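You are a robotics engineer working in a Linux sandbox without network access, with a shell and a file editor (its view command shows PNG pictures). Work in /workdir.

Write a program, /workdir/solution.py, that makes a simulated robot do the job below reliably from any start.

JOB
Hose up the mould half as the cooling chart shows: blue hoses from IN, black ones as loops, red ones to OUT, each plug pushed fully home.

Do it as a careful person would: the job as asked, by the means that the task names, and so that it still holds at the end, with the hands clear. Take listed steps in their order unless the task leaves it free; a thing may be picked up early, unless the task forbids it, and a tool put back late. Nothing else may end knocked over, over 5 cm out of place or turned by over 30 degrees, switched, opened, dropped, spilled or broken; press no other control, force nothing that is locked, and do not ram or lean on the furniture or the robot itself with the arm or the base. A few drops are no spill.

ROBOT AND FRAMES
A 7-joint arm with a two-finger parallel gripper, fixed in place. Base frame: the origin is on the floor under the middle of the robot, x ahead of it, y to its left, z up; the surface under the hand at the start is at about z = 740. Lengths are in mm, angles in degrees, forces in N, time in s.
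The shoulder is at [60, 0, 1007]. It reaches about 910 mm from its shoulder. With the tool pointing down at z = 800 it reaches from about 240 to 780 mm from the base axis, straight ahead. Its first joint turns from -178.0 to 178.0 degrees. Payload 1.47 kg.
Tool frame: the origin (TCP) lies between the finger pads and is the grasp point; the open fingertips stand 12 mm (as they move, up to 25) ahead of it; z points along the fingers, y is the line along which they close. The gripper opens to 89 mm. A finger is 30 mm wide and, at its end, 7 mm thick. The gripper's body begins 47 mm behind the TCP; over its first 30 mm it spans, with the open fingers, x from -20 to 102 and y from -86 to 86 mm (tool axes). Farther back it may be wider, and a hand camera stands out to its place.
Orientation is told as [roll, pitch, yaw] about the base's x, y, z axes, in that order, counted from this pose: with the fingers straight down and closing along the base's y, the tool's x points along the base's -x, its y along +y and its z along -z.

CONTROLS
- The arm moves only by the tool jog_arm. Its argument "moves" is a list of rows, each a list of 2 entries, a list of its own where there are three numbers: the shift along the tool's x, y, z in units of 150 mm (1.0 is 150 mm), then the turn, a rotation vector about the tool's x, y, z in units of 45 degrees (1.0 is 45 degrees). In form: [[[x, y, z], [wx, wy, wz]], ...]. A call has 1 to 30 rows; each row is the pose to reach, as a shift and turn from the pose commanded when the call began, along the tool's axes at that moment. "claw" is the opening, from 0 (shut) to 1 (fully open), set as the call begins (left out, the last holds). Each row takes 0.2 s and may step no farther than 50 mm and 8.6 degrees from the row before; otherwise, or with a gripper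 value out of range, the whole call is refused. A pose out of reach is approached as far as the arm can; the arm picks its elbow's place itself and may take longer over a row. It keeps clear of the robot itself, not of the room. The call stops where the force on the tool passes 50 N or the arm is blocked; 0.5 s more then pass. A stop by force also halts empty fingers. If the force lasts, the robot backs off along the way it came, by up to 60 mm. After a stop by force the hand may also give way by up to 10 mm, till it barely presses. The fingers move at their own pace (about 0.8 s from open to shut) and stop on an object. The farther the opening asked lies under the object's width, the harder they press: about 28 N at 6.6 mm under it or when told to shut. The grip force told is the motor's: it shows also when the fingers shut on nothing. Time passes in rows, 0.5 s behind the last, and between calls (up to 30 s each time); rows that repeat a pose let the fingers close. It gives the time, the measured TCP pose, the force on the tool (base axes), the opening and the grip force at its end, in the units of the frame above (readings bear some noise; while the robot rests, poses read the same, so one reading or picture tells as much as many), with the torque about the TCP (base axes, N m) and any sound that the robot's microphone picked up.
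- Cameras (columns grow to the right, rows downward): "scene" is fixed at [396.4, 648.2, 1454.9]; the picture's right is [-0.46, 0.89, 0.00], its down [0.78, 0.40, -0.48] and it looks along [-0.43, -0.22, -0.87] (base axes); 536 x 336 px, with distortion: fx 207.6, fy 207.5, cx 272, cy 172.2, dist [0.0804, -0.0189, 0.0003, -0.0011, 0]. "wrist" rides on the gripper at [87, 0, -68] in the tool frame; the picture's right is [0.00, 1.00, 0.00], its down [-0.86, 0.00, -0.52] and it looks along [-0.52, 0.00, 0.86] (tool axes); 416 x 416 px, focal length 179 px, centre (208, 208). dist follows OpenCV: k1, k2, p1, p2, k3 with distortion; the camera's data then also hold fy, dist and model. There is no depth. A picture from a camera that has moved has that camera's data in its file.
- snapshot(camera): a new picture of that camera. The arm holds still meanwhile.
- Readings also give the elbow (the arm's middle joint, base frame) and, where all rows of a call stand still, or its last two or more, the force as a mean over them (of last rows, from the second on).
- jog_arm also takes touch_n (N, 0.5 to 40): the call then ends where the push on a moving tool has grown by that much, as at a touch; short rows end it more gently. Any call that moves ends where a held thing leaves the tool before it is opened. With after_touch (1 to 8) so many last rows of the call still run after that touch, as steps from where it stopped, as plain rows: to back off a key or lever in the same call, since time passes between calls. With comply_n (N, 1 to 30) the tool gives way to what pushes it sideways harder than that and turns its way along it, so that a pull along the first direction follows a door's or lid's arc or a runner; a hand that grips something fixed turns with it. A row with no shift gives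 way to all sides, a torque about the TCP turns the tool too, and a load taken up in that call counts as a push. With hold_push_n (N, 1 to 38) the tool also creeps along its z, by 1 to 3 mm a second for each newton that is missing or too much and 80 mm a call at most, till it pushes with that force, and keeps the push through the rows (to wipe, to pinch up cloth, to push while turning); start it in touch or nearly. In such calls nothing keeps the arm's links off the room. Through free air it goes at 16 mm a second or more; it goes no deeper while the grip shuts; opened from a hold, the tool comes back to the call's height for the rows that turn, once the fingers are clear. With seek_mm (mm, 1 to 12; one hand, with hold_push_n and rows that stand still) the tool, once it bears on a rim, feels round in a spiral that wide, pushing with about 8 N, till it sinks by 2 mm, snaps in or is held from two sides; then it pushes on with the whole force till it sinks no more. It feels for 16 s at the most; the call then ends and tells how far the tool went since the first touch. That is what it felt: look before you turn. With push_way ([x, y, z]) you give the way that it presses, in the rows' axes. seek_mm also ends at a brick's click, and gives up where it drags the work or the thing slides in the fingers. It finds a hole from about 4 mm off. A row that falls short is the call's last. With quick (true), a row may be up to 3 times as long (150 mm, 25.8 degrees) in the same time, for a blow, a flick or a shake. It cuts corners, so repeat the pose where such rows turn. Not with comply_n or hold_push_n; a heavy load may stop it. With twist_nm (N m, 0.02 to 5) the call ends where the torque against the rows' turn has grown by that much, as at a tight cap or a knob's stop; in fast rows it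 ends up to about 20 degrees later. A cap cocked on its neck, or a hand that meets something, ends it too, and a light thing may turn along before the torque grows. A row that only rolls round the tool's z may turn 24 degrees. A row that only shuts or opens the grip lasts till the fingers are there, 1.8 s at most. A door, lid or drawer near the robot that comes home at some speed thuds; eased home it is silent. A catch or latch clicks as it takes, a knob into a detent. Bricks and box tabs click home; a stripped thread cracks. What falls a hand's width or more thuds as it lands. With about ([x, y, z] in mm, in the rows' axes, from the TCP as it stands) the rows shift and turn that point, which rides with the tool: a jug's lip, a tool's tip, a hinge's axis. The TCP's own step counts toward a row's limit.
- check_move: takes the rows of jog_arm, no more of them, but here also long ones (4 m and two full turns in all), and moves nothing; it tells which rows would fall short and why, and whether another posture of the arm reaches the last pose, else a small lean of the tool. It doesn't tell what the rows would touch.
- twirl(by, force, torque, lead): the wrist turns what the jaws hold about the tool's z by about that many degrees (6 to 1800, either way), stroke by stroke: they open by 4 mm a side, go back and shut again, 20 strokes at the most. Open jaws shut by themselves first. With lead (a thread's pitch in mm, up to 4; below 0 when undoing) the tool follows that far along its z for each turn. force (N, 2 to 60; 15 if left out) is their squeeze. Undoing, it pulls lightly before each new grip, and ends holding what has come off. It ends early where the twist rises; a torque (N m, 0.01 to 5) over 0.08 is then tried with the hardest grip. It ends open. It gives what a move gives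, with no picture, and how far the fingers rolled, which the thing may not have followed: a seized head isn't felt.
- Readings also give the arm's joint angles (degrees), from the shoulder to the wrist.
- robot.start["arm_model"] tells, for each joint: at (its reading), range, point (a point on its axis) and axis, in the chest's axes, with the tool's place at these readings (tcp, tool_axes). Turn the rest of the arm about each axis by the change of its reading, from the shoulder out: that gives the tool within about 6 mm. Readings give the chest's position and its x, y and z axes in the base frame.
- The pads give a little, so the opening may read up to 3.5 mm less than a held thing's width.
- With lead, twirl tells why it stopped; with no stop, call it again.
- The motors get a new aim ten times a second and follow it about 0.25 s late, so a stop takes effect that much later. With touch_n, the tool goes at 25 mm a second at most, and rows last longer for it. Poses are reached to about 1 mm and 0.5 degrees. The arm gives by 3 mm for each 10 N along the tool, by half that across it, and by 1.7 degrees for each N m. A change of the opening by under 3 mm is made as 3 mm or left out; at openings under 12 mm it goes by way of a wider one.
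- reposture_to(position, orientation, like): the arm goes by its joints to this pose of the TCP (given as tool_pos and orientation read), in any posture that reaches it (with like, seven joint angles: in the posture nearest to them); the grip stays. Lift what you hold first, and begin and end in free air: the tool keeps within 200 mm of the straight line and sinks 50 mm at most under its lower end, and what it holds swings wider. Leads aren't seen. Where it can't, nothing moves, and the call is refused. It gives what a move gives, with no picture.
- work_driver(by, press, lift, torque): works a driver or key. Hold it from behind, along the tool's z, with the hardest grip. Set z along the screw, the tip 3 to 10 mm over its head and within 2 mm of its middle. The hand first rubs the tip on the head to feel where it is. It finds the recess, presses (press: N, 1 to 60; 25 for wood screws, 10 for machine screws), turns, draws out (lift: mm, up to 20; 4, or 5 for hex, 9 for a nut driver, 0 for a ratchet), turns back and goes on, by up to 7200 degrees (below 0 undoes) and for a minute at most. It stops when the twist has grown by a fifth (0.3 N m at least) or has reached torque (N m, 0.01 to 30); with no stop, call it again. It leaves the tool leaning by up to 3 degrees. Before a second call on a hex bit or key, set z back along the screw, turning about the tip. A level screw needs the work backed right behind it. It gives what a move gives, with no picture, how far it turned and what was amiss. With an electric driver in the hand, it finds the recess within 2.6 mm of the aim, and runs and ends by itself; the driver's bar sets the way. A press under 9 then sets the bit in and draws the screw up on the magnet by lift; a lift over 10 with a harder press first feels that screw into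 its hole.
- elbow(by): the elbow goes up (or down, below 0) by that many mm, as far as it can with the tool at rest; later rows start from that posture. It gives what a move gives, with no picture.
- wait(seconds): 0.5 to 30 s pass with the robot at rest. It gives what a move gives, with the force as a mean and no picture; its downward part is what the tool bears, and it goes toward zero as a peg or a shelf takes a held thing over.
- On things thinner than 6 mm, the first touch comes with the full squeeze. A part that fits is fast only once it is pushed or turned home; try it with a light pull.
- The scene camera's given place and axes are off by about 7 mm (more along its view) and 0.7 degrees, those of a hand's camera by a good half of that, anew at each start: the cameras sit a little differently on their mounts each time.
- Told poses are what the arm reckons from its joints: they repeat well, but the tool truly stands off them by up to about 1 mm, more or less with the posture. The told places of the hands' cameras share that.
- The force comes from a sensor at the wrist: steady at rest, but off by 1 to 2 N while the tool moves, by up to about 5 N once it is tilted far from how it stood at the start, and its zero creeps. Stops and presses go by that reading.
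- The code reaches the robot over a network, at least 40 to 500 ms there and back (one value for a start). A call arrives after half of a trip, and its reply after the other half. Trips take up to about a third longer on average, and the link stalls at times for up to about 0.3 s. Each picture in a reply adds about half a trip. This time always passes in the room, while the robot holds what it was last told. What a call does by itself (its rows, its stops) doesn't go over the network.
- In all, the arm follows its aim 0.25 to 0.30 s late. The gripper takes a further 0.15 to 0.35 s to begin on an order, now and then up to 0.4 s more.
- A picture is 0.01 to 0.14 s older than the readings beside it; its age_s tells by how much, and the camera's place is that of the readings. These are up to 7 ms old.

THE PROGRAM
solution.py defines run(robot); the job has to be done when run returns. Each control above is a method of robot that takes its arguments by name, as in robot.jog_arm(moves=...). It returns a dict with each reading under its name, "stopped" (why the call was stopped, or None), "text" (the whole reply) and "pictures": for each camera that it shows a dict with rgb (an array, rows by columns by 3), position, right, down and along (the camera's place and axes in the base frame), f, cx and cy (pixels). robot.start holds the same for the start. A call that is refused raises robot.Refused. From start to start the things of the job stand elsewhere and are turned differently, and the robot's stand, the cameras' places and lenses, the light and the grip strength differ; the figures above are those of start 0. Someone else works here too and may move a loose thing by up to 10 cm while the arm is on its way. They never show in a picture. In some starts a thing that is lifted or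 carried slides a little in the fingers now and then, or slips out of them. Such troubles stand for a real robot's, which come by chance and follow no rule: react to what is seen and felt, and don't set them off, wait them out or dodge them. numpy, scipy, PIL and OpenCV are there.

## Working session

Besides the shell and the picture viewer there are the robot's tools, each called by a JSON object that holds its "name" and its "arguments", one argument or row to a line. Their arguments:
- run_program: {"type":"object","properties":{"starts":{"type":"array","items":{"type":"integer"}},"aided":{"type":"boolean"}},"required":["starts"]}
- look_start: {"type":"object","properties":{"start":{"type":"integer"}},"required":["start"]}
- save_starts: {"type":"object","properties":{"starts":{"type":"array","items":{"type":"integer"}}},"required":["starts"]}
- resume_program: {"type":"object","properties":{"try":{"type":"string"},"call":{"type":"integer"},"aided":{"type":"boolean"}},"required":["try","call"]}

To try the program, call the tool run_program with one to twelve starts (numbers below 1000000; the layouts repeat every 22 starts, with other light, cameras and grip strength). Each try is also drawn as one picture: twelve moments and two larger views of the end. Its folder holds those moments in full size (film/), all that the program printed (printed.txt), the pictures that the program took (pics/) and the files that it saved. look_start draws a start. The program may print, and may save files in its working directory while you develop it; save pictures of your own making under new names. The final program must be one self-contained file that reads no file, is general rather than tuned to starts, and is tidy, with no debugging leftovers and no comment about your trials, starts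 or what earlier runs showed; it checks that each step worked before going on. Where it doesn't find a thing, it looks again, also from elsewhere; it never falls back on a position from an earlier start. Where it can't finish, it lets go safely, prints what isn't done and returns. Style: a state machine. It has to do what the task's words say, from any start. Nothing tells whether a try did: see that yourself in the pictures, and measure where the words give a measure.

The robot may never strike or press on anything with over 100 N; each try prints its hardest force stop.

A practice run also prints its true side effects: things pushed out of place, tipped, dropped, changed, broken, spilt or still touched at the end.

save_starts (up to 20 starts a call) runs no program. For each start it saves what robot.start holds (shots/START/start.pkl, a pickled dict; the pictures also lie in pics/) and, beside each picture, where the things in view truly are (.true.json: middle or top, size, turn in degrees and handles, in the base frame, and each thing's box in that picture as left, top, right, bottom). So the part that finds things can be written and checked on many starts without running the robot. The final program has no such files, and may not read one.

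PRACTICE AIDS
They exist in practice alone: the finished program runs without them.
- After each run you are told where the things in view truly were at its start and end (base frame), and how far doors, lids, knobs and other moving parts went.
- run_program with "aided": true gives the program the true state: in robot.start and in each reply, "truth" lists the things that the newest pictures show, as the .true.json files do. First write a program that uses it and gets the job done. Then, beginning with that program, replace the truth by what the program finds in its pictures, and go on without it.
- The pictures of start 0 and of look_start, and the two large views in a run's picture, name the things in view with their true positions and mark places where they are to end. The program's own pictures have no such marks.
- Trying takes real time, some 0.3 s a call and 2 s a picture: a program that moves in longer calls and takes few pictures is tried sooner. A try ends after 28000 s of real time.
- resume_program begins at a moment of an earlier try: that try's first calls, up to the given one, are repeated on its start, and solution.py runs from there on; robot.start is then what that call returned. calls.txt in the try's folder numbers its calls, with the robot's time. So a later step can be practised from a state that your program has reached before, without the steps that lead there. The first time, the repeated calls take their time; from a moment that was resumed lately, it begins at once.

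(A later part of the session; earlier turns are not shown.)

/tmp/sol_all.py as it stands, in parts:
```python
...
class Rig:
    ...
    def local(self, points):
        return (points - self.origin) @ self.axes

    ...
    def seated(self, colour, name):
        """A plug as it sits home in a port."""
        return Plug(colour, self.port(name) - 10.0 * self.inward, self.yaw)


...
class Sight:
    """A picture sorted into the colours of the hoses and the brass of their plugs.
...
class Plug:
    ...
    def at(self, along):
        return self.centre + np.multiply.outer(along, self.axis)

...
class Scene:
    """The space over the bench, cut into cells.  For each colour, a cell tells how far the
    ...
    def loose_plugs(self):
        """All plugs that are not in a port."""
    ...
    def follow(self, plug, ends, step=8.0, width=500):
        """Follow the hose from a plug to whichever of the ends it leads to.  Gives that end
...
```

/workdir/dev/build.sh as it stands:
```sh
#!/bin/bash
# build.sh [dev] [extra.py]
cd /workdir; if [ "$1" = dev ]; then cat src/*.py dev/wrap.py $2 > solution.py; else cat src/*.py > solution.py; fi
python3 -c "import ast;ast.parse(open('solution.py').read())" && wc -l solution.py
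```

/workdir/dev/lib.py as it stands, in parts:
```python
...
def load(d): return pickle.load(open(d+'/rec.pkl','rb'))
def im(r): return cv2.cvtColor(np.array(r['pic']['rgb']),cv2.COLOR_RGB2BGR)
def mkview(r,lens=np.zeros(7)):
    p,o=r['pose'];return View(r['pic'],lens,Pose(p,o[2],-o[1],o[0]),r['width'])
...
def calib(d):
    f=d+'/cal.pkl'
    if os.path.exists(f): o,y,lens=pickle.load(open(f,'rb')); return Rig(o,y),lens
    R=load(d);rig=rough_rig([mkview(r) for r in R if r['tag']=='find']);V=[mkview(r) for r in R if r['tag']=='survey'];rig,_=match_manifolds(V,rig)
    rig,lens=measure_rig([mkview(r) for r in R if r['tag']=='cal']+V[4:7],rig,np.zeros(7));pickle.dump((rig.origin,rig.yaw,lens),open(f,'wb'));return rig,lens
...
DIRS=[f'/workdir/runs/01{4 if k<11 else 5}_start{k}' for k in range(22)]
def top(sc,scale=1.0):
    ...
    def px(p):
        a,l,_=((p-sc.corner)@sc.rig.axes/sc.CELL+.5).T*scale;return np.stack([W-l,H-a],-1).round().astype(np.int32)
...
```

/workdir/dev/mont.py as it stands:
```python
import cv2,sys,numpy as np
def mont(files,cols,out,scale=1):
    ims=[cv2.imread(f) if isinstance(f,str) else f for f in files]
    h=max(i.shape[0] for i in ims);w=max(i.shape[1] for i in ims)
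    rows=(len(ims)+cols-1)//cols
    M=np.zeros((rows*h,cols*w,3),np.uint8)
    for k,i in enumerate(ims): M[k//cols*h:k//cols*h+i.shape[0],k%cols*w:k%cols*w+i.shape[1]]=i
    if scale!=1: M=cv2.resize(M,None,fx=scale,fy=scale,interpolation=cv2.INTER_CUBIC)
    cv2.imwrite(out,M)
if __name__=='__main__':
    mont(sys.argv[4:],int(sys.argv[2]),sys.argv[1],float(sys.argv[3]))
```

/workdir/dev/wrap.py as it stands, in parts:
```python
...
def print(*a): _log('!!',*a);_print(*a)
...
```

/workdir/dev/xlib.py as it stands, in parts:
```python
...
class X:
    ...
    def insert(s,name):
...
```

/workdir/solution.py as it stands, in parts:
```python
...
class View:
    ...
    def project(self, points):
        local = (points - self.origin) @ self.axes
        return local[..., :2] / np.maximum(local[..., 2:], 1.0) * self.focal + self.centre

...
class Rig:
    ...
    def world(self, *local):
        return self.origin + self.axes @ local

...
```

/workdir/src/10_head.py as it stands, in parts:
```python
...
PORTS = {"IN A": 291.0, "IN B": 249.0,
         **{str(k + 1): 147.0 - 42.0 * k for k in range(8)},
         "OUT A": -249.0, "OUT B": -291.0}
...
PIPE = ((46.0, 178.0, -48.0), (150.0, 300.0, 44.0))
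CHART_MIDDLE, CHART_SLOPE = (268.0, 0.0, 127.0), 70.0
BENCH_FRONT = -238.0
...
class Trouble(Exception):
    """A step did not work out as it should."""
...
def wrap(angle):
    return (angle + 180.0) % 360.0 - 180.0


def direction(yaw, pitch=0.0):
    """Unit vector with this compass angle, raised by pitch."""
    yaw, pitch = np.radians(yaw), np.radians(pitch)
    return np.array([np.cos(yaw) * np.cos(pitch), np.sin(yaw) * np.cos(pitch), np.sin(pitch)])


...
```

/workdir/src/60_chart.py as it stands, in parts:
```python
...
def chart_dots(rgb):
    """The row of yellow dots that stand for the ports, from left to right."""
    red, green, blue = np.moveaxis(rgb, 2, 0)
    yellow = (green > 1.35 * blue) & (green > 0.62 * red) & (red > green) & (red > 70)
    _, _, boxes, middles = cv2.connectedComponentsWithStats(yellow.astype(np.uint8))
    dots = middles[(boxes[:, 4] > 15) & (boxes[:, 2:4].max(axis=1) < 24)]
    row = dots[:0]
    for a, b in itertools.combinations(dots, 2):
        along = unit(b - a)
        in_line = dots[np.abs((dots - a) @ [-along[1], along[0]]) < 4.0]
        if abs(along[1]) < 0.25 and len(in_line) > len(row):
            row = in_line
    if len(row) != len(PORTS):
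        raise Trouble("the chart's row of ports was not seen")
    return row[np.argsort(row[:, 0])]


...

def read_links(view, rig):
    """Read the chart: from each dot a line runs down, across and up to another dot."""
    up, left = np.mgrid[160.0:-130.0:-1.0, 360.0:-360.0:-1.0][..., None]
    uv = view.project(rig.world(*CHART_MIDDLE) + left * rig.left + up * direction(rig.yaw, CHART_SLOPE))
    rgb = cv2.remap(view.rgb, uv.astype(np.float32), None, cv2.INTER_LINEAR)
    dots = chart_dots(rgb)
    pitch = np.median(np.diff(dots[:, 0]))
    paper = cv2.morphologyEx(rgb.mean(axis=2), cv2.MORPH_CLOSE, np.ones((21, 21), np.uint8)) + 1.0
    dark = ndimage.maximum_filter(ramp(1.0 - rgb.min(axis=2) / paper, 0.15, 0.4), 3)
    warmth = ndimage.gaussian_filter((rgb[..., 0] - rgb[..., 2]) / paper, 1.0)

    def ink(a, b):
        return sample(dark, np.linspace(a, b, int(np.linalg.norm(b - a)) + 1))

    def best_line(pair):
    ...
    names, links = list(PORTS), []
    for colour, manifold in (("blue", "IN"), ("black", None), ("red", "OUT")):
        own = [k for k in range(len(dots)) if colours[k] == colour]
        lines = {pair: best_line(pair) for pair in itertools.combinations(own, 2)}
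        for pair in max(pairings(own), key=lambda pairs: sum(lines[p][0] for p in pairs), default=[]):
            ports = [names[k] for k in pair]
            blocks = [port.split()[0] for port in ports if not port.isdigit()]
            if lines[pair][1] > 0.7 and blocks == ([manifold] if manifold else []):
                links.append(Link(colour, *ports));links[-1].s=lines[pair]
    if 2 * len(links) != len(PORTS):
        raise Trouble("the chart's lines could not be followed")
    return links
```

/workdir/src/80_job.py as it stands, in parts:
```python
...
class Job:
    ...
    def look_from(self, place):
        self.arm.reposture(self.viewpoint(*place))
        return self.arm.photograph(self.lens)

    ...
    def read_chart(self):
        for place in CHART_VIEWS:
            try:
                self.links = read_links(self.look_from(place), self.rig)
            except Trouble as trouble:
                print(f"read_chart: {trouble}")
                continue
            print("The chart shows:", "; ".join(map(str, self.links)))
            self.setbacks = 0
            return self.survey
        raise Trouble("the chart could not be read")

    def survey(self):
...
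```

```bash
cd /workdir && python3 - <<'E'
def sub(f,a,b):
    s=open(f).read();assert a in s,(f,a);open(f,'w').write(s.replace(a,b,1))
sub('src/10_head.py','CHART_MIDDLE, CHART_SLOPE = (268.0, 0.0, 127.0), 70.0','CHART_MIDDLE = (268.0, 0.0, 127.0)')
sub('src/60_chart.py',';links[-1].s=lines[pair]','')
sub('src/60_chart.py','''def read_links(view, rig):
    """Read the chart: from each dot a line runs down, across and up to another dot."""
    up, left = np.mgrid[160.0:-130.0:-1.0, 360.0:-360.0:-1.0][..., None]
    uv = view.project(rig.world(*CHART_MIDDLE) + left * rig.left + up * direction(rig.yaw, CHART_SLOPE))
    rgb = cv2.remap(view.rgb, uv.astype(np.float32), None, cv2.INTER_LINEAR)
    dots = chart_dots(rgb)
''','''def chart_links(rgb):
    """The links in a square-on picture of the chart, or None.  From each dot a line runs
    down, across and up to another dot."""
    dots = chart_dots(rgb)
    if len(dots) != len(PORTS):
        return None
''')
sub('src/60_chart.py','''    if len(row) != len(PORTS):
        raise Trouble("the chart's row of ports was not seen")
''','')
sub('src/60_chart.py','''    if 2 * len(links) != len(PORTS):
        raise Trouble("the chart's lines could not be followed")
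    return links
''','''    return links if 2 * len(links) == len(PORTS) else None


def read_links(view, rig):
    """Read the chart, which leans back behind the mould.  None if this view does not tell."""
    up, left = np.mgrid[160.0:-130.0:-1.0, 360.0:-360.0:-1.0][..., None]
    for slope, turn in itertools.product((60.0, 54.0, 66.0, 74.0), (0.0, -6.0, 6.0)):
        board = left * direction(rig.yaw + turn + 90.0) + up * direction(rig.yaw + turn, slope)
        uv = view.project(rig.world(*CHART_MIDDLE) + board).astype(np.float32)
        links = chart_links(cv2.remap(view.rgb, uv, None, cv2.INTER_LINEAR))
        if links:
            return links
    return None
''')
sub('src/80_job.py','''            try:
                self.links = read_links(self.look_from(place), self.rig)
            except Trouble as trouble:
                print(f"read_chart: {trouble}")
                continue
            print("The chart shows:", "; ".join(map(str, self.links)))
            self.setbacks = 0
            return self.survey
''','''            self.links = read_links(self.look_from(place), self.rig) or []
            if self.links:
                print("The chart shows:", "; ".join(map(str, self.links)))
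                self.setbacks = 0
                return self.survey
''')
E
cat > /tmp/t.py <<'E'
import sys; sys.path.insert(0,'/workdir/dev')
from lib import *
from collections import Counter
V=[(k,calib(DIRS[k])[0],mkview(r,calib(DIRS[k])[1])) for k in range(22) for r in load(DIRS[k]) if r['tag']=='chart']
print(Counter(' '.join(l.colour[2]+'-'.join(l.ports) for l in read_links(v,rig) or []) for k,rig,v in V))
E
python3 /tmp/t.py; dev/build.sh dev
```

```text
Counter({'uIN A-1 uIN B-3 a2-5 a4-7 d6-OUT A d8-OUT B': 31, '': 13})
1517 solution.py
```

{"name": "run_program", "arguments": {
  "starts": [2,7],
  "aided": true
}}

```text
start 2: the program ran to its end; ended at 2532 s after 1284 calls; force stops 0; side effects: none; picture: runs/016_start2/film.png
truly, at the start (base frame, mm): blue hose middle [331.0, 475.0, 744.0]; blue hose plug middle [222.0, 618.0, 748.0], turned 35.0 degrees; blue hose plug middle [441.0, 332.0, 748.0], turned -127.0 degrees; blue hose middle [252.0, 477.0, 744.0]; blue hose plug middle [130.0, 609.0, 748.0], turned 40.0 degrees; blue hose plug middle [374.0, 346.0, 748.0], turned -121.0 degrees; black hose middle [153.0, 429.0, 744.0]; black hose plug middle [36.0, 522.0, 748.0], turned 49.0 degrees; black hose plug middle [270.0, 335.0, 748.0], turned -124.0 degrees; black hose middle [467.0, 123.0, 744.0]; black hose plug middle [347.0, 213.0, 748.0], turned 51.0 degrees; black hose plug middle [586.0, 32.0, 748.0], turned -122.0 degrees; red hose middle [650.0, 72.0, 744.0]; red hose plug middle [514.0, 189.0, 748.0], turned 47.0 degrees; red hose plug middle [786.0, -45.0, 748.0], turned 45.0 degrees; red hose middle [648.0, 166.0, 744.0]
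truly, at the end (base frame, mm): blue hose middle [325.0, 423.0, 777.0]; blue hose plug middle [449.0, 420.0, 788.0], turned 131.0 degrees; blue hose plug middle [318.0, 551.0, 788.0], turned -179.0 degrees; blue hose middle [277.0, 464.0, 774.0]; blue hose plug middle [288.0, 581.0, 788.0], turned 6.0 degrees; blue hose plug middle [390.0, 479.0, 788.0], turned -48.0 degrees; black hose middle [447.0, 233.0, 783.0]; black hose plug middle [476.0, 148.0, 749.0], turned 121.0 degrees; black hose plug middle [508.0, 359.0, 788.0], turned -43.0 degrees; black hose middle [310.0, 349.0, 777.0]; black hose plug middle [419.0, 449.0, 788.0], turned -60.0 degrees; black hose plug middle [225.0, 252.0, 748.0], turned -144.0 degrees; red hose middle [658.0, 49.0, 744.0]; red hose plug middle [515.0, 159.0, 748.0], turned 51.0 degrees; red hose plug middle [801.0, -59.0, 749.0], turned -127.0 degrees; red hose middle [545.0, 199.0, 783.0]
 on the row's line, as far along as the tool got)
lay: the arm fell short of its aim (stopped in row 6: the force on the tool changed by as much as was asked; the commanded pose now lies on the row's line, as far along as the tool got)
lay: the arm fell short of its aim (stopped in row 6: the force on the tool changed by as much as was asked; the commanded pose now lies on the row's line, as far along as the tool got)
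lay: the arm fell short of its aim (stopped in row 6: the force on the tool changed by as much as was asked; the commanded pose now lies on the row's line, as far along as the tool got)
lay: the arm fell short of its aim (stopped in row 7: the force on the tool changed by as much as was asked; the commanded pose now lies on the row's line, as far along as the tool got)
lay: the arm fell short of its aim (stopped in row 7: the force on the tool changed by as much as was asked; the commanded pose now lies on the row's line, as far along as the tool got)
lay: the arm fell short of its aim (stopped in row 8: the force on the tool changed by as much as was asked; the commanded pose now lies on the row's line, as far along as the tool got)
lay: the arm fell short of its aim (stopped in row 22: the force on the tool changed by as much as was asked; the commanded pose now lies on the row's line, as far along as the tool got)
lay: the arm fell short of its aim (stopped in row 16: the force on the tool changed by as much as was asked; the commanded pose now lies on the row's line, as far along as the tool got)
lay: the arm fell short of its aim (stopped in row 12: the force on the tool changed by as much as was asked; the commanded pose now lies on the row's line, as far along as the tool got)
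take: the plug is not between the fingers
take: the plug is not between the fingers
take: the plug is no longer where it was
lay: the arm fell short of its aim (stopped in row 4: the force on the tool changed by as much as was asked; the commanded pose now lies on the row's line, as far along as the tool got)
take: the plug is no longer where it was
take: the plug has slid in the fingers
lay: the arm fell short of its aim (stopped in row 3: the force on the tool changed by as much as was asked; the commanded pose now lies on the row's line, as far along as the tool got)
take: the plug is no longer where it was
take: the plug has slid in the fingers
Not done: the black hose from 2 to 5.
Not done: the black hose from 4 to 7.
Not done: the red hose from 8 to OUT B.

start 7: the program ran to its end; ended at 4373 s after 2870 calls; force stops 0; side effects: none; picture: runs/016_start7/film.png
truly, at the start (base frame, mm): blue hose middle [662.0, 82.0, 744.0]; blue hose plug middle [701.0, 257.0, 748.0], turned -15.0 degrees; blue hose plug middle [623.0, -94.0, 748.0], turned -177.0 degrees; blue hose middle [624.0, -2.0, 744.0]; blue hose plug middle [662.0, 174.0, 748.0], turned -15.0 degrees; blue hose plug middle [587.0, -178.0, 748.0], turned -176.0 degrees; black hose middle [475.0, 91.0, 744.0]; black hose plug middle [461.0, 240.0, 748.0], turned 3.0 degrees; black hose plug middle [489.0, -58.0, 748.0], turned -170.0 degrees; black hose middle [469.0, -455.0, 747.0]; black hose plug middle [448.0, -307.0, 748.0], turned 0.0 degrees; black hose plug middle [484.0, -604.0, 748.0], turned -172.0 degrees; red hose middle [464.0, -416.0, 745.0]; red hose plug middle [511.0, -243.0, 748.0], turned 172.0 degrees; red hose plug middle [431.0, -592.0, 748.0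], turned -7.0 degrees; red hose middle [649.0, -361.0, 744.0]
truly, at the end (base frame, mm): blue hose middle [531.0, -27.0, 757.0]; blue hose plug middle [664.0, 65.0, 788.0], turned -118.0 degrees; blue hose plug middle [445.0, -178.0, 749.0], turned 161.0 degrees; blue hose middle [574.0, 34.0, 764.0]; blue hose plug middle [661.0, -36.0, 787.0], turned 78.0 degrees; blue hose plug middle [663.0, 108.0, 787.0], turned 176.0 degrees; black hose middle [570.0, -125.0, 770.0]; black hose plug middle [664.0, -204.0, 787.0], turned 59.0 degrees; black hose plug middle [559.0, 14.0, 750.0], turned 119.0 degrees; black hose middle [662.0, -271.0, 779.0]; black hose plug middle [665.0, -413.0, 749.0], turned -1.0 degrees; black hose plug middle [664.0, -163.0, 788.0], turned 93.0 degrees; red hose middle [416.0, -386.0, 744.0]; red hose plug middle [420.0, -242.0, 749.0], turned -39.0 degrees; red hose plug middle [546.0, -447.0, 748.0], turned -81.0 degrees; red hose middle [534.0, -355.0, 757.0]
m (stopped in row 3: the force on the tool changed by as much as was asked; the commanded pose now lies on the row's line, as far along as the tool got)
lay: the arm fell short of its aim (stopped in row 3: the force on the tool changed by as much as was asked; the commanded pose now lies on the row's line, as far along as the tool got)
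lay: the arm fell short of its aim (stopped in row 4: the force on the tool changed by as much as was asked; the commanded pose now lies on the row's line, as far along as the tool got)
lay: the arm fell short of its aim (stopped in row 4: the force on the tool changed by as much as was asked; the commanded pose now lies on the row's line, as far along as the tool got)
lay: the arm fell short of its aim (stopped in row 4: the force on the tool changed by as much as was asked; the commanded pose now lies on the row's line, as far along as the tool got)
lay: the arm fell short of its aim (stopped in row 8: the force on the tool changed by as much as was asked; the commanded pose now lies on the row's line, as far along as the tool got)
take: the plug is no longer where it was
lay: the arm fell short of its aim (stopped in row 3: the force on the tool changed by as much as was asked; the commanded pose now lies on the row's line, as far along as the tool got)
choose_grip: the black hose lies where the hand cannot get at it
survey: the plug has come out of port 4
drag: the fingers shut on nothing
take: the plug is no longer where it was
take: the plug is no longer where it was
drag: the fingers came down on something
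drag: the fingers came down on something
plug_in: the plug did not go into port 6
plug_in: the plug did not go into port 6
plug_in: the plug did not go into port 6
plug_in: the plug did not go into port 6
plug_in: the plug did not go into port 6
plug_in: the plug did not go into port 6
plug_in: the plug did not go into port 6
plug_in: the plug did not go into port 6
take: the fingers came down on something
plug_in: the plug did not go into port OUT B
plug_in: the plug did not go into port OUT B
plug_in: the plug did not go into port OUT B
drag: the fingers shut on nothing
plug_in: the plug did not go into port OUT B
choose_grip: the red hose lies where the hand cannot get at it
plug_in: the plug did not go into port OUT B
Not done: the blue hose from IN B to 3.
Not done: the black hose from 2 to 5.
Not done: the black hose from 4 to 7.
Not done: the red hose from 6 to OUT A.
Not done: the red hose from 8 to OUT B.
```

```bash
cd /workdir; ls runs/016_start2; wc -l runs/016_*/log.txt; sed -e 's/stopped in row/row/; s/: the force on the tool changed by as much as was asked; the commanded pose now lies on the row.s line, as far along as the tool got/ touch/' runs/016_start2/log.txt | cut -c1-230 | head -120
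```

```text
cal.pkl
calls.txt
film
film.png
log.txt
pics
printed.txt
rec.pkl
solution.py
  321 runs/016_start2/log.txt
  569 runs/016_start7/log.txt
  890 total
1 find_rig t 0 - 3 pics 1 calls 2 q [41, -17, -1, 123, 0, 54, 0] w 88.9
2 measure_rig t 3 - 46 pics 12 calls 28 q [16, -2, 4, 131, 38, 34, -164] w 88.9
!! The chart shows: blue hose from IN A to 1; blue hose from IN B to 3; black hose from 2 to 5; black hose from 4 to 7; red hose from 6 to OUT A; red hose from 8 to OUT B
3 read_chart t 46 - 52 pics 13 calls 30 q [33, -5, 4, 143, -22, -19, 18] w 88.9
  plugs 12 seated {}
4 survey t 52 - 72 pics 20 calls 44 q [9, -11, -13, 139, 27, 38, -69] w 88.9
  take blue [-102, 423, -40] 88 -5 cost 0.0 -> IN A landing [-176, -8, -40] 0.1
  slide 1.5 held [10.0, 0.0, 17.5] true [10.2, 0.8, 18.2]
8 take t 72 - 99 pics 24 calls 57 q [81, 38, 2, 93, -2, 49, -49] w 16.8
9 lay t 99 - 128 pics 24 calls 60 q [73, 29, -2, 98, 1, 54, -44] w 16.8
  slide 1.0 held [10.0, 0.0, 17.5] true [10.9, -0.1, 17.8]
10 carry t 128 - 131 pics 25 calls 62 q [84, 28, -14, 102, 9, 51, 20] w 16.8
  push IN A (0, 0) True 1.2:5 1.7:7 2.9:12 3.9:16 4.4:18 5.1:23 5.7:27 9.8:24snap off [-0.1, -0.2]
11 plug_in t 131 - 159 pics 25 calls 80 q [78, 31, -13, 79, 7, 70, 20] w 88.9
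  plugs 11 seated {'IN A': 0.79}
12 survey t 159 - 179 pics 32 calls 94 q [9, -11, -13, 139, 27, 38, -69] w 88.9
  take blue [-193, 27, -39] -102 -2 cost 0.0 -> 1
  slide 1.0 held [11.5, 0.0, 18.0] true [11.6, -0.1, 18.3]
15 take t 179 - 206 pics 36 calls 107 q [48, 5, -2, 145, 0, 30, 101] w 16.0
  slide 0.75 held [11.5, 0.0, 18.0] true [12.0, 1.0, 19.0]
16 carry t 206 - 216 pics 37 calls 109 q [52, 18, 6, 115, -3, 46, 14] w 16.0
  push 1 (0, 0) True -2.4:0 0.2:0 1.8:4 3.1:8 3.8:11 4.9:15 5.4:18 6.4:23 10.1:20snap off [-0.2, 0.1]
17 plug_in t 216 - 242 pics 37 calls 126 q [50, 21, 6, 94, -3, 65, 12] w 88.5
  plugs 10 seated {'IN A': 0.79, '1': 0.87}
18 survey t 242 - 261 pics 44 calls 140 q [9, -11, -13, 139, 27, 38, -69] w 88.5
  take blue [-78, 7, -39] -97 -3 cost 0.1 -> IN B landing [-160, -55, -40] 0.2
  slide 0.75 held [10.1, 0.0, 18.2] true [10.5, -0.5, 18.2]
22 take t 261 - 289 pics 48 calls 153 q [49, 22, -7, 120, 4, 38, 92] w 16.8
23 lay t 289 - 313 pics 48 calls 157 q [68, 26, -1, 103, 0, 52, -50] w 16.8
  slide 1.0 held [10.1, 0.0, 18.2] true [10.6, 1.2, 18.4]
24 carry t 313 - 316 pics 49 calls 159 q [79, 24, -13, 107, 7, 50, 17] w 16.8
  push IN B (0, 0) True -3.0:0 0.3:-0 1.5:4 3.0:7 4.1:11 4.7:14 5.3:17 5.8:21 9.7:19snap off [0.1, -0.4]
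25 plug_in t 316 - 344 pics 49 calls 176 q [75, 28, -13, 85, 7, 68, 16] w 88.9
  plugs 9 seated {'1': 0.86, 'IN B': 0.8}
26 survey t 344 - 364 pics 56 calls 190 q [11, -11, -15, 139, 26, 38, -68] w 88.9
  take blue [-184, -17, -39] -97 5 cost 0.0 -> 3
  slide 1.25 held [10.8, -0.0, 16.8] true [11.8, -0.4, 17.3]
29 take t 364 - 391 pics 60 calls 203 q [30, 6, 9, 143, -2, 30, 92] w 16.0
  slide 0.5 held [10.8, -0.0, 16.8] true [10.6, 0.5, 17.9]
30 carry t 391 - 400 pics 61 calls 205 q [31, 18, 17, 118, -7, 46, 8] w 16.0
  push 3 (0, 0) True -3.6:-0 -0.4:-0 2.1:3 3.2:6 4.0:9 4.8:12 5.5:17 6.2:21 6.6:25 10.8:21snap off [-0.2, 0.0]
31 plug_in t 400 - 427 pics 61 calls 223 q [33, 20, 17, 96, -7, 65, 7] w 88.9
  plugs 8 seated {'IN B': 0.79, '3': 0.86}
32 survey t 427 - 447 pics 68 calls 237 q [9, -11, -12, 139, 27, 38, -69] w 88.9
  take black [-228, -12, -40] 100 -2 cost 0.0 -> 2 landing [-190, -120, -40] 0.0
  slide 0.25 held [10.6, -0.0, 17.6] true [11.5, -0.6, 18.0]
36 take t 447 - 471 pics 72 calls 250 q [37, 0, -2, 151, 0, 29, -108] w 16.8
37 lay t 471 - 491 pics 72 calls 253 q [44, 20, 8, 112, -4, 48, -50] w 16.8
  slide -0.5 held [10.6, -0.0, 17.6] true [11.5, 0.6, 17.8]
38 carry t 491 - 493 pics 73 calls 255 q [51, 18, 1, 117, 0, 46, 7] w 16.8
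  push 2 (0, 0) True -1.8:-0 0.8:3 1.7:6 2.4:10 3.5:12 4.4:17 4.9:21 9.0:18snap off [-0.3, -0.0]
39 plug_in t 493 - 518 pics 73 calls 271 q [50, 20, 2, 96, -1, 65, 7] w 88.5
!! survey: the plug has come out of port 2
  plugs 7 seated {'IN B': 0.78, '3': 0.85}
40 survey t 518 - 538 pics 80 calls 285 q [9, -11, -13, 139, 27, 38, -69] w 88.5
  take black [-197, 130, -40] -87 0 cost 0.0 -> 5 landing [-202, 196, -40] 0.0
  slide -0.25 held [11.1, -0.0, 17.0] true [12.4, -0.1, 17.5]
44 take t 538 - 566 pics 84 calls 298 q [66, 6, -6, 144, 1, 30, 99] w 17.2
45 lay t 566 - 586 pics 84 calls 301 q [56, 20, -20, 112, 9, 49, 43] w 16.8
  slide 0.25 held [11.1, -0.0, 17.0] true [12.2, -0.5, 17.4]
46 carry t 586 - 588 pics 85 calls 303 q [48, 18, -10, 117, 4, 46, -10] w 16.8
  push 5 (0, 0) True -4.0:0 -1.2:-0 1.4:2 2.5:7 3.2:11 4.2:13 5.2:18 5.8:22 9.9:17snap off [-0.2, -0.2]
47 plug_in t 588 - 614 pics 85 calls 320 q [48, 20, -11, 95, 4, 65, -9] w 88.9
!! survey: the plug has come out of port 5
  plugs 6 seated {'IN B': 0.79, '3': 0.85}
48 survey t 614 - 633 pics 92 calls 334 q [9, -11, -13, 139, 27, 38, -69] w 88.9
  take black [-202, -88, -39] -112 -1 cost 0.0 -> 2 landing [-190, -120, -40] 0.0
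  slide 0.75 held [9.8, -0.0, 17.9] true [11.8, -0.2, 18.9]
52 take t 633 - 660 pics 96 calls 347 q [24, 6, 4, 143, -1, 31, 94] w 16.0
  stop: row 13 touch [-173, -51, 164] [4.9, 4.7, -5.7]
53 lay t 660 - 669 pics 96 calls 348 q [29, -9, 3, 129, 1, 59, 32] w 16.0
!! lay: the arm fell short of its aim (row 13 touch)
54 recover t 669 - 684 pics 96 calls 353 q [28, -6, 4, 127, 0, 59, 32] w 88.9
  plugs 6 seated {'IN B': 0.78, '3': 0.84}
55 survey t 684 - 703 pics 103 calls 367 q [10, -14, -11, 143, 26, 37, -66] w 88.9
  take black [-158, -64, -40] -52 -3 cost 0.0 -> 2 landing [-190, -120, -40] 0.0
  slide 0.5 held [10.1, -0.0, 18.3] true [11.3, 0.3, 18.4]
59 take t 703 - 728 pics 107 calls 380 q [38, 10, -6, 137, 2, 32, 36] w 16.8
  stop: row 9 touch [-173, -39, 156] [5.0, 4.5, -5.1]
60 lay t 728 - 736 pics 107 calls 381 q [40, -9, -6, 131, -1, 57, 2] w 16.8
!! lay: the arm fell short of its aim (row 9 touch)
61 recover t 736 - 752 pics 107 calls 386 q [38, -6, -4, 128, -1, 59, 2] w 88.9
  plugs 9 seated {'IN B': 0.79, '3': 0.86}
62 survey t 752 - 771 pics 114 calls 400 q [10, -10, -17, 138, 27, 39, -71] w 88.9
  take black [-155, -47, -41] -15 -2 cost 0.0 -> 2 landing [-190, -120, -40] 0.0
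  slide 0.75 held [10.7, 0.0, 18.2] true [11.1, -0.0, 19.1]
66 take t 771 - 799 pics 118 calls 413 q [36, 10, -2, 138, 0, 32, 4] w 16.0
  stop: row 6 touch [-182, -37, 137] [5.2, 4.5, -4.4]
67 lay t 799 - 806 pics 118 calls 414 q [36, -9, -2, 134, 0, 54, -13] w 16.0
!! lay: the arm fell short of its aim (row 6 touch)
68 recover t 806 - 821 pics 118 calls 419 q [34, -14, -1, 136, 0, 58, -13] w 88.9
  plugs 6 seated {'IN B': 0.77, '3': 0.82}
69 survey t 821 - 842 pics 125 calls 433 q [10, -8, -12, 137, 28, 37, -67] w 88.9
  take black [-211, -45, -40] -45 -1 cost 0.0 -> 2 landing [-190, -120, -40] 0.0
  slide 0.75 held [11.3, -0.0, 18.7] true [12.0, 0.4, 19.8]
73 take t 842 - 865 pics 129 calls 446 q [26, 1, 6, 149, 0, 30, 32] w 15.6
  stop: row 5 touch [-230, -17, 104] [6.6, 3.5, -3.8]
74 lay t 865 - 871 pics 129 calls 447 q [29, -17, 7, 147, 3, 49, 27] w 15.6
!! lay: the arm fell short of its aim (row 5 touch)
75 recover t 871 - 884 pics 129 calls 452 q [28, -18, 8, 140, 3, 59, 27] w 88.9
  plugs 8 seated {'IN B': 0.81, '3': 0.85}
76 survey t 884 - 904 pics 136 calls 466 q [8, -15, -13, 143, 26, 38, -68] w 88.9
  take black [-274, 94, -40] 141 -3 cost 0.0 -> 2 landing [-190, -120, -40] 0.0
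  slide 0.5 held [9.4, -0.0, 18.0] true [9.2, 0.0, 18.5]
80 take t 904 - 931 pics 140 calls 479 q [55, -8, -1, 160, 0, 28, -134] w 16.8
  stop: row 13 touch [-173, -29, 235] [5.1, 1.8, -8.4]
81 lay t 931 - 944 pics 140 calls 480 q [41, -12, -6, 120, -1, 72, -88] w 16.0
!! lay: the arm fell short of its aim (row 13 touch)
82 recover t 944 - 963 pics 140 calls 485 q [37, -6, -4, 128, -1, 59, -91] w 88.9
  plugs 6 seated {'IN B': 0.77, '3': 0.83}
83 survey t 963 - 983 pics 147 calls 499 q [16, -8, -21, 135, 27, 39, -70] w 88.9
  take black [-250, -21, -39] 105 -6 cost 0.0 -> 2 landing [-190, -120, -40] 0.0
  slide 1.25 held [12.0, 0.0, 17.9] true [13.0, -0.2, 19.1]
87 take t 983 - 1007 pics 151 calls 512 q [35, -4, -3, 155, -1, 29, -113] w 16.8
  stop: row 7 touch [-191, -63, 203] [4.4, 2.7, -6.0]
88 lay t 1007 - 1017 pics 151 calls 513 q [31, -13, -1, 127, 0, 67, -92] w 16.8
!! lay: the arm fell short of its aim (row 7 touch)
89 recover t 1017 - 1034 pics 151 calls 518 q [29, -13, 0, 135, 0, 58, -92] w 88.9
  plugs 7 seated {'IN B': 0.76, '3': 0.83}
90 survey t 1034 - 1054 pics 158 calls 532 q [8, -12, -9, 140, 28, 37, -66] w 88.9
```

```bash
cd /workdir
ls -la --time-style=full-iso runs/016_start2 runs/016_start7 | cut -c24-; sed -e 's/stopped in row/row/; s/: the force on the tool changed by as much as was asked; the commanded pose now lies on the row.s line, as far along as the tool got/ touch/' runs/016_start7/log.txt | grep -v '^[0-9]* survey' | cut -c1-200 | head -60
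```

```text
nt      4096 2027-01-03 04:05:00.325586492 +0000 .
nt      4096 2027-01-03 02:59:39.917443204 +0000 ..
nt       269 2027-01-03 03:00:28.278669700 +0000 cal.pkl
nt     28463 1970-01-01 00:00:00.000000000 +0000 calls.txt
nt      4096 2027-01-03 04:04:59.997586480 +0000 film
nt   1447475 1970-01-01 00:00:00.000000000 +0000 film.png
nt     28389 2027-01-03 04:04:10.913099803 +0000 log.txt
nt     36864 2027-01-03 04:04:08.219175564 +0000 pics
nt      4374 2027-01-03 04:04:10.909584685 +0000 printed.txt
nt 214196709 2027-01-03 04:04:10.997584689 +0000 rec.pkl
nt     74029 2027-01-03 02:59:39.922693062 +0000 solution.py



nt      4096 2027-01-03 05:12:08.629733723 +0000 .
nt      4096 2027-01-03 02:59:39.917443204 +0000 ..
nt       269 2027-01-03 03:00:33.418072664 +0000 cal.pkl
nt     64212 1970-01-01 00:00:00.000000000 +0000 calls.txt
nt      4096 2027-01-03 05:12:08.393733714 +0000 film
nt   1214590 1970-01-01 00:00:00.000000000 +0000 film.png
nt     50010 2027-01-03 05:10:50.435020333 +0000 log.txt
nt     40960 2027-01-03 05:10:47.130856480 +0000 pics
nt      5103 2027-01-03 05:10:50.433730865 +0000 printed.txt
nt 298295869 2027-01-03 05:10:50.573730870 +0000 rec.pkl
nt     74029 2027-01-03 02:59:39.698943836 +0000 solution.py
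1 find_rig t 0 - 7 pics 2 calls 4 q [-10, -17, 0, 123, 0, 54, 0] w 88.8
2 measure_rig t 7 - 48 pics 13 calls 34 q [-56, 17, 21, 108, 28, 42, -166] w 88.8
!! The chart shows: blue hose from IN A to 1; blue hose from IN B to 3; black hose from 2 to 5; black hose from 4 to 7; red hose from 6 to OUT A; red hose from 8 to OUT B
3 read_chart t 48 - 55 pics 14 calls 36 q [-16, 13, -18, 115, -83, -31, 67] w 88.8
  plugs 12 seated {}
  drag [-37, -5, -40] [-73.0, -53.0, 0.0] o 26.0 pr 0.0 -17.0 cost [1.9, 2.3]
  stop: row 5 touch [-46, -6, -12] [-1.0, -0.2, 1.2]
7 drag t 73 - 88 pics 21 calls 54 q [-11, 32, -8, 112, 28, 23, 44] w 25.6
!! drag: the fingers came down on something
8 recover t 88 - 92 pics 21 calls 56 q [-6, 12, -16, 112, 16, 42, 54] w 88.4
  plugs 12 seated {}
  drag [-37, -5, -40] [-73.0, -53.0, 0.0] o 26.0 pr -15.0 -17.0 cost [2.6, 3.1]
12 drag t 109 - 138 pics 28 calls 80 q [-50, -2, 26, 132, -8, 28, 67] w 88.8
  plugs 12 seated {}
  take blue [-88, 6, -40] -103 2 cost 0.0 -> IN A landing [-221, 15, -40] 0.0
  slide 0.75 held [10.4, -0.0, 17.3] true [10.2, 0.3, 16.5]
17 take t 154 - 177 pics 39 calls 107 q [-13, 30, -5, 108, 4, 42, 82] w 16.8
18 lay t 177 - 200 pics 39 calls 111 q [2, 26, 10, 102, -5, 52, -45] w 16.8
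  slide 1.25 held [10.4, -0.0, 17.3] true [10.0, 0.3, 17.1]
19 carry t 200 - 202 pics 40 calls 113 q [11, 24, 0, 107, 0, 49, 11] w 16.8
  push IN A (0, 0) True 1.6:4 3.4:8 3.9:11 5.1:16 8.0:14snap off [-0.1, -0.1]
20 plug_in t 202 - 223 pics 40 calls 128 q [10, 27, 0, 85, 0, 68, 10] w 88.8
  plugs 11 seated {'IN A': 0.79}
  take blue [-230, 45, -40] -109 -4 cost 0.0 -> 1
  slide 1.5 held [9.7, 0.0, 18.3] true [10.3, 0.3, 17.8]
24 take t 240 - 262 pics 51 calls 155 q [-20, 8, 2, 142, -1, 31, 90] w 16.4
  slide 1.5 held [9.7, 0.0, 18.3] true [9.7, -0.1, 18.4]
25 carry t 262 - 272 pics 52 calls 157 q [-19, 24, 16, 109, -9, 49, 2] w 16.4
  push 1 (0, 0) True -3.8:-0 -1.0:-0 0.9:6 1.7:8 2.2:12 3.5:15 4.1:20 4.8:25 9.0:21snap off [-0.1, -0.5]
26 plug_in t 272 - 294 pics 52 calls 174 q [-16, 27, 16, 86, -7, 68, 1] w 88.8
  plugs 10 seated {'IN A': 0.79, '1': 0.87}
  take blue [26, 440, -40] 75 -5 cost 0.4 -> IN B landing [-221, -27, -40] 0.0
  slide 1.75 held [10.9, 0.0, 17.1] true [11.7, 0.4, 16.9]
31 take t 310 - 331 pics 63 calls 201 q [22, 55, -1, 63, 1, 62, -56] w 16.8
32 lay t 331 - 362 pics 63 calls 204 q [13, 25, -8, 104, 4, 51, -55] w 16.8
  slide 1.5 held [10.9, 0.0, 17.1] true [11.8, -0.2, 17.0]
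33 carry t 362 - 364 pics 64 calls 206 q [22, 24, -16, 109, 9, 49, 1] w 16.8
  push IN B (0, 0) True -3.6:-0 -0.7:-0 0.5:4 1.6:8 2.5:12 3.4:16 4.1:20 4.6:25 9.0:20snap off [0.0, 0.1]
34 plug_in t 364 - 386 pics 64 calls 223 q [18, 28, -16, 85, 8, 68, 2] w 88.8
  plugs 9 seated {'1': 0.84, 'IN B': 0.8}
  drag [-55, 147, -6] [-150.0, 109.0, 0.0] o 20.0 pr 0.0 0.0 cost [1.0, 2.6]
  stop: row 1 touch [-56, 149, 16] [5.5, -2.0, -2.7]
38 drag t 402 - 421 pics 71 calls 243 q [-2, 29, -1, 107, 1, 44, 168] w 5.2
!! drag: the arm fell short of its aim (row 1 touch)
  stop: row 2 touch [-57, 149, 16] [7.5, -2.5, -2.4]
  stop: row 3 touch [-56, 148, 10] [-0.2, -1.7, 2.2]
39 recover t 421 - 430 pics 71 calls 248 q [-1, 17, -3, 101, 1, 60, 168] w 88.4
  plugs 9 seated {'1': 0.83, 'IN B': 0.8}
  drag [-46, 151, -6] [-150.0, 109.0, 0.0] o 20.0 pr 0.0 0.0 cost [1.8, 3.1]
  stop: row 1 touch [-48, 153, 16] [4.3, -0.6, -2.1]
43 drag t 450 - 466 pics 78 calls 268 q [-8, 30, 5, 104, -4, 45, -166] w 5.2
!! drag: the arm fell short of its aim (row 1 touch)
  stop: row 1 touch [-48, 152, 17] [6.0, -0.8, -2.9]
  stop: row 3 touch [-47, 153, 11] [-1.3, -0.3, 2.8]
44 recover t 466 - 475 pics 78 calls 273 q [-9, 19, 7, 97, -3, 63, -166] w 88.8
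  plugs 9 seated {'1': 0.86, 'IN B': 0.84}
  drag [-48, 152, -4] [-150.0, 109.0, 0.0] o 20.0 pr 0.0 0.0 cost [2.7, 4.7]
  stop: row 1 touch [-50, 154, 19] [5.3, -1.7, -3.8]
48 drag t 493 - 510 pics 85 calls 293 q [-7, 29, 5, 105, -4, 45, -165] w 5.2
!! drag: the arm fell short of its aim (row 1 touch)
```

```bash
cd /workdir && cat > dev/show.py <<'E'
import sys; sys.path.insert(0,'/workdir/dev')
from lib import *
d='/workdir/runs/'+sys.argv[1];R=load(d);I=[]
for a in sys.argv[2:]:
    if a.startswith('s'): I+=[im(r) for r in R if r['step']==int(a[1:])]
    else: I.append(im(R[int(a)]))
mont(I,3,'/workdir/dev/a.png')
E
python3 dev/show.py 016_start2 12 74 75 77 78 79
```

```text
(no output)
```

View /workdir/dev/a.png

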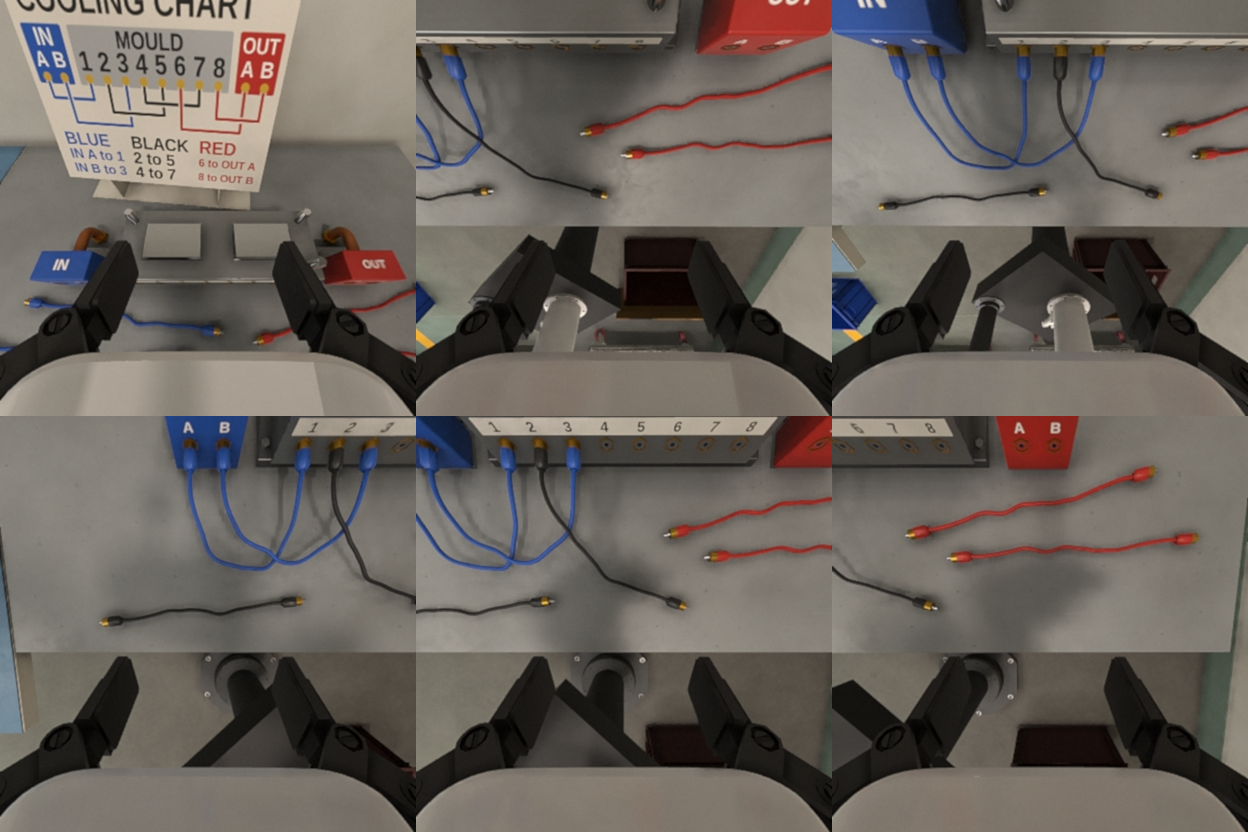

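```bash
cd /workdir && ls runs/016_start2/pics | head -5; python3 - <<'E'
import glob,os,pickle
F=sorted(glob.glob('runs/016_start2/pics/*wrist.png'));T=[os.path.getmtime(f) for f in F];print(len(F),F[:3],T[:3])
R=pickle.load(open('runs/016_start2/rec.pkl','rb'))
if T[5]>1e9:
  for i in range(13,46): print(R[i]['tag'],round(R[i]['clock']-R[i-1]['clock'],1),round(T[i+1]-T[i],1),end=' | ')
E
sed -n 44,126p runs/016_start2/calls.txt | awk '{printf "%s %s %s; ", $1,$2,substr($4,1,4)}'
cat > dev/replay.py <<'E'
import sys,time; sys.path.insert(0,'/workdir/dev')
from lib import *
def scene_at(d,step,R=None):
    d='/workdir/runs/'+d;R=R or load(d);rig,lens=calib(d)
    sc=Scene([Sight(mkview(r,lens),rig) for r in R if r['step']==step],rig);return sc,[r for r in R if r['step']==step]
if __name__=='__main__':
    IM=[]
    for a in sys.argv[1:]:
        d,step,*seated=a.split(':');sc,S=scene_at(d,int(step));P=sc.loose_plugs();I,px=top(sc,1.25)
        print(a,[(p.colour[:3],*sc.rig.local(p.centre).round().astype(int).tolist(),round(p.quality,2)) for p in P])
        for p in P: cv2.arrowedLine(I,px(p.at(-20.)).tolist(),px(p.at(35.)).tolist(),(0,150,0),1,tipLength=.3)
        for s in seated:
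            c,n=s.split(',');e,path=sc.follow(sc.rig.seated(c,n),[p for p in P if p.colour==c]);cv2.polylines(I,[px(path)],False,(255,0,255),1);print(e and sc.rig.local(e.centre).round())
        IM.append(I[25:])
    mont(IM,2,'/workdir/dev/b.png')
E
python3 dev/replay.py "016_start7:35:blue,IN B" "016_start2:40:black,2"; python3 dev/show.py 016_start7 65 66 68 69 13 21
```

```text
000_scene.json
000_scene.png
000_wrist.json
000_wrist.png
002_wrist.json
411 ['runs/016_start2/pics/000_wrist.png', 'runs/016_start2/pics/002_wrist.png', 'runs/016_start2/pics/005_wrist.png'] [0.0, 0.0, 0.0]
44 72.6 snap; 45 82.7 repo; 46 84.7 jog_; 47 85.0 snap; 48 86.9 jog_; 49 87.2 snap; 50 89.0 jog_; 51 89.4 snap; 52 91.7 jog_; 53 92.9 jog_; 54 95.4 jog_; 55 97.3 jog_; 56 99.1 jog_; 57 99.4 snap; 58 122.2 jog_; 59 124.1 jog_; 60 128.5 jog_; 61 131.3 jog_; 62 131.7 snap; 63 134.7 jog_; 64 136.1 jog_; 65 137.4 jog_; 66 138.6 jog_; 67 139.9 jog_; 68 141.2 jog_; 69 142.5 jog_; 70 143.8 jog_; 71 145.0 jog_; 72 146.3 jog_; 73 147.6 jog_; 74 148.8 jog_; 75 150.1 jog_; 76 151.3 jog_; 77 152.6 jog_; 78 154.8 jog_; 79 156.5 jog_; 80 158.9 jog_; 81 161.5 repo; 82 161.7 snap; 83 164.5 repo; 84 164.8 snap; 85 166.7 repo; 86 167.1 snap; 87 169.0 repo; 88 169.3 snap; 89 172.5 repo; 90 172.7 snap; 91 175.8 repo; 92 176.1 snap; 93 178.9 repo; 94 179.2 snap; 95 188.9 repo; 96 190.1 jog_; 97 190.4 snap; 98 192.4 jog_; 99 192.7 snap; 100 195.1 jog_; 101 195.4 snap; 102 197.8 jog_; 103 198.8 jog_; 104 202.1 jog_; 105 203.9 jog_; 106 205.8 jog_; 107 206.1 snap; 108 215.5 jog_; 109 215.8 snap; 110 218.7 jog_; 111 220.1 jog_; 112 221.4 jog_; 113 222.7 jog_; 114 223.9 jog_; 115 225.2 jog_; 116 226.4 jog_; 117 227.7 jog_; 118 228.9 jog_; 119 230.2 jog_; 120 231.5 jog_; 121 232.7 jog_; 122 234.0 jog_; 123 235.3 jog_;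 124 237.6 jog_; 125 239.3 jog_; 126 241.7 jog_; 016_start7:35:blue,IN B [('red', -164, -60, -40, 0.94), ('bla', -226, -124, -41, 0.93), ('red', -244, -408, -42, 0.93), ('red', -3, -391, -40, 0.93), ('red', -112, -52, -40, 0.93), ('bla', -190, -420, -42, 0.91), ('bla', -213, 423, -41, 0.88), ('bla', -186, 126, -41, 0.86), ('blu', -222, -2, -40, 0.82)]
None
016_start2:40:black,2 [('red', -7, -431, -40, 0.97), ('red', -101, -504, -41, 0.96), ('red', -91, -83, -40, 0.94), ('bla', -229, 427, -41, 0.92), ('red', -128, -146, -40, 0.92), ('bla', -197, 130, -40, 0.91), ('bla', -201, -89, -39, 0.89)]
[-201.  -89.  -39.]
```

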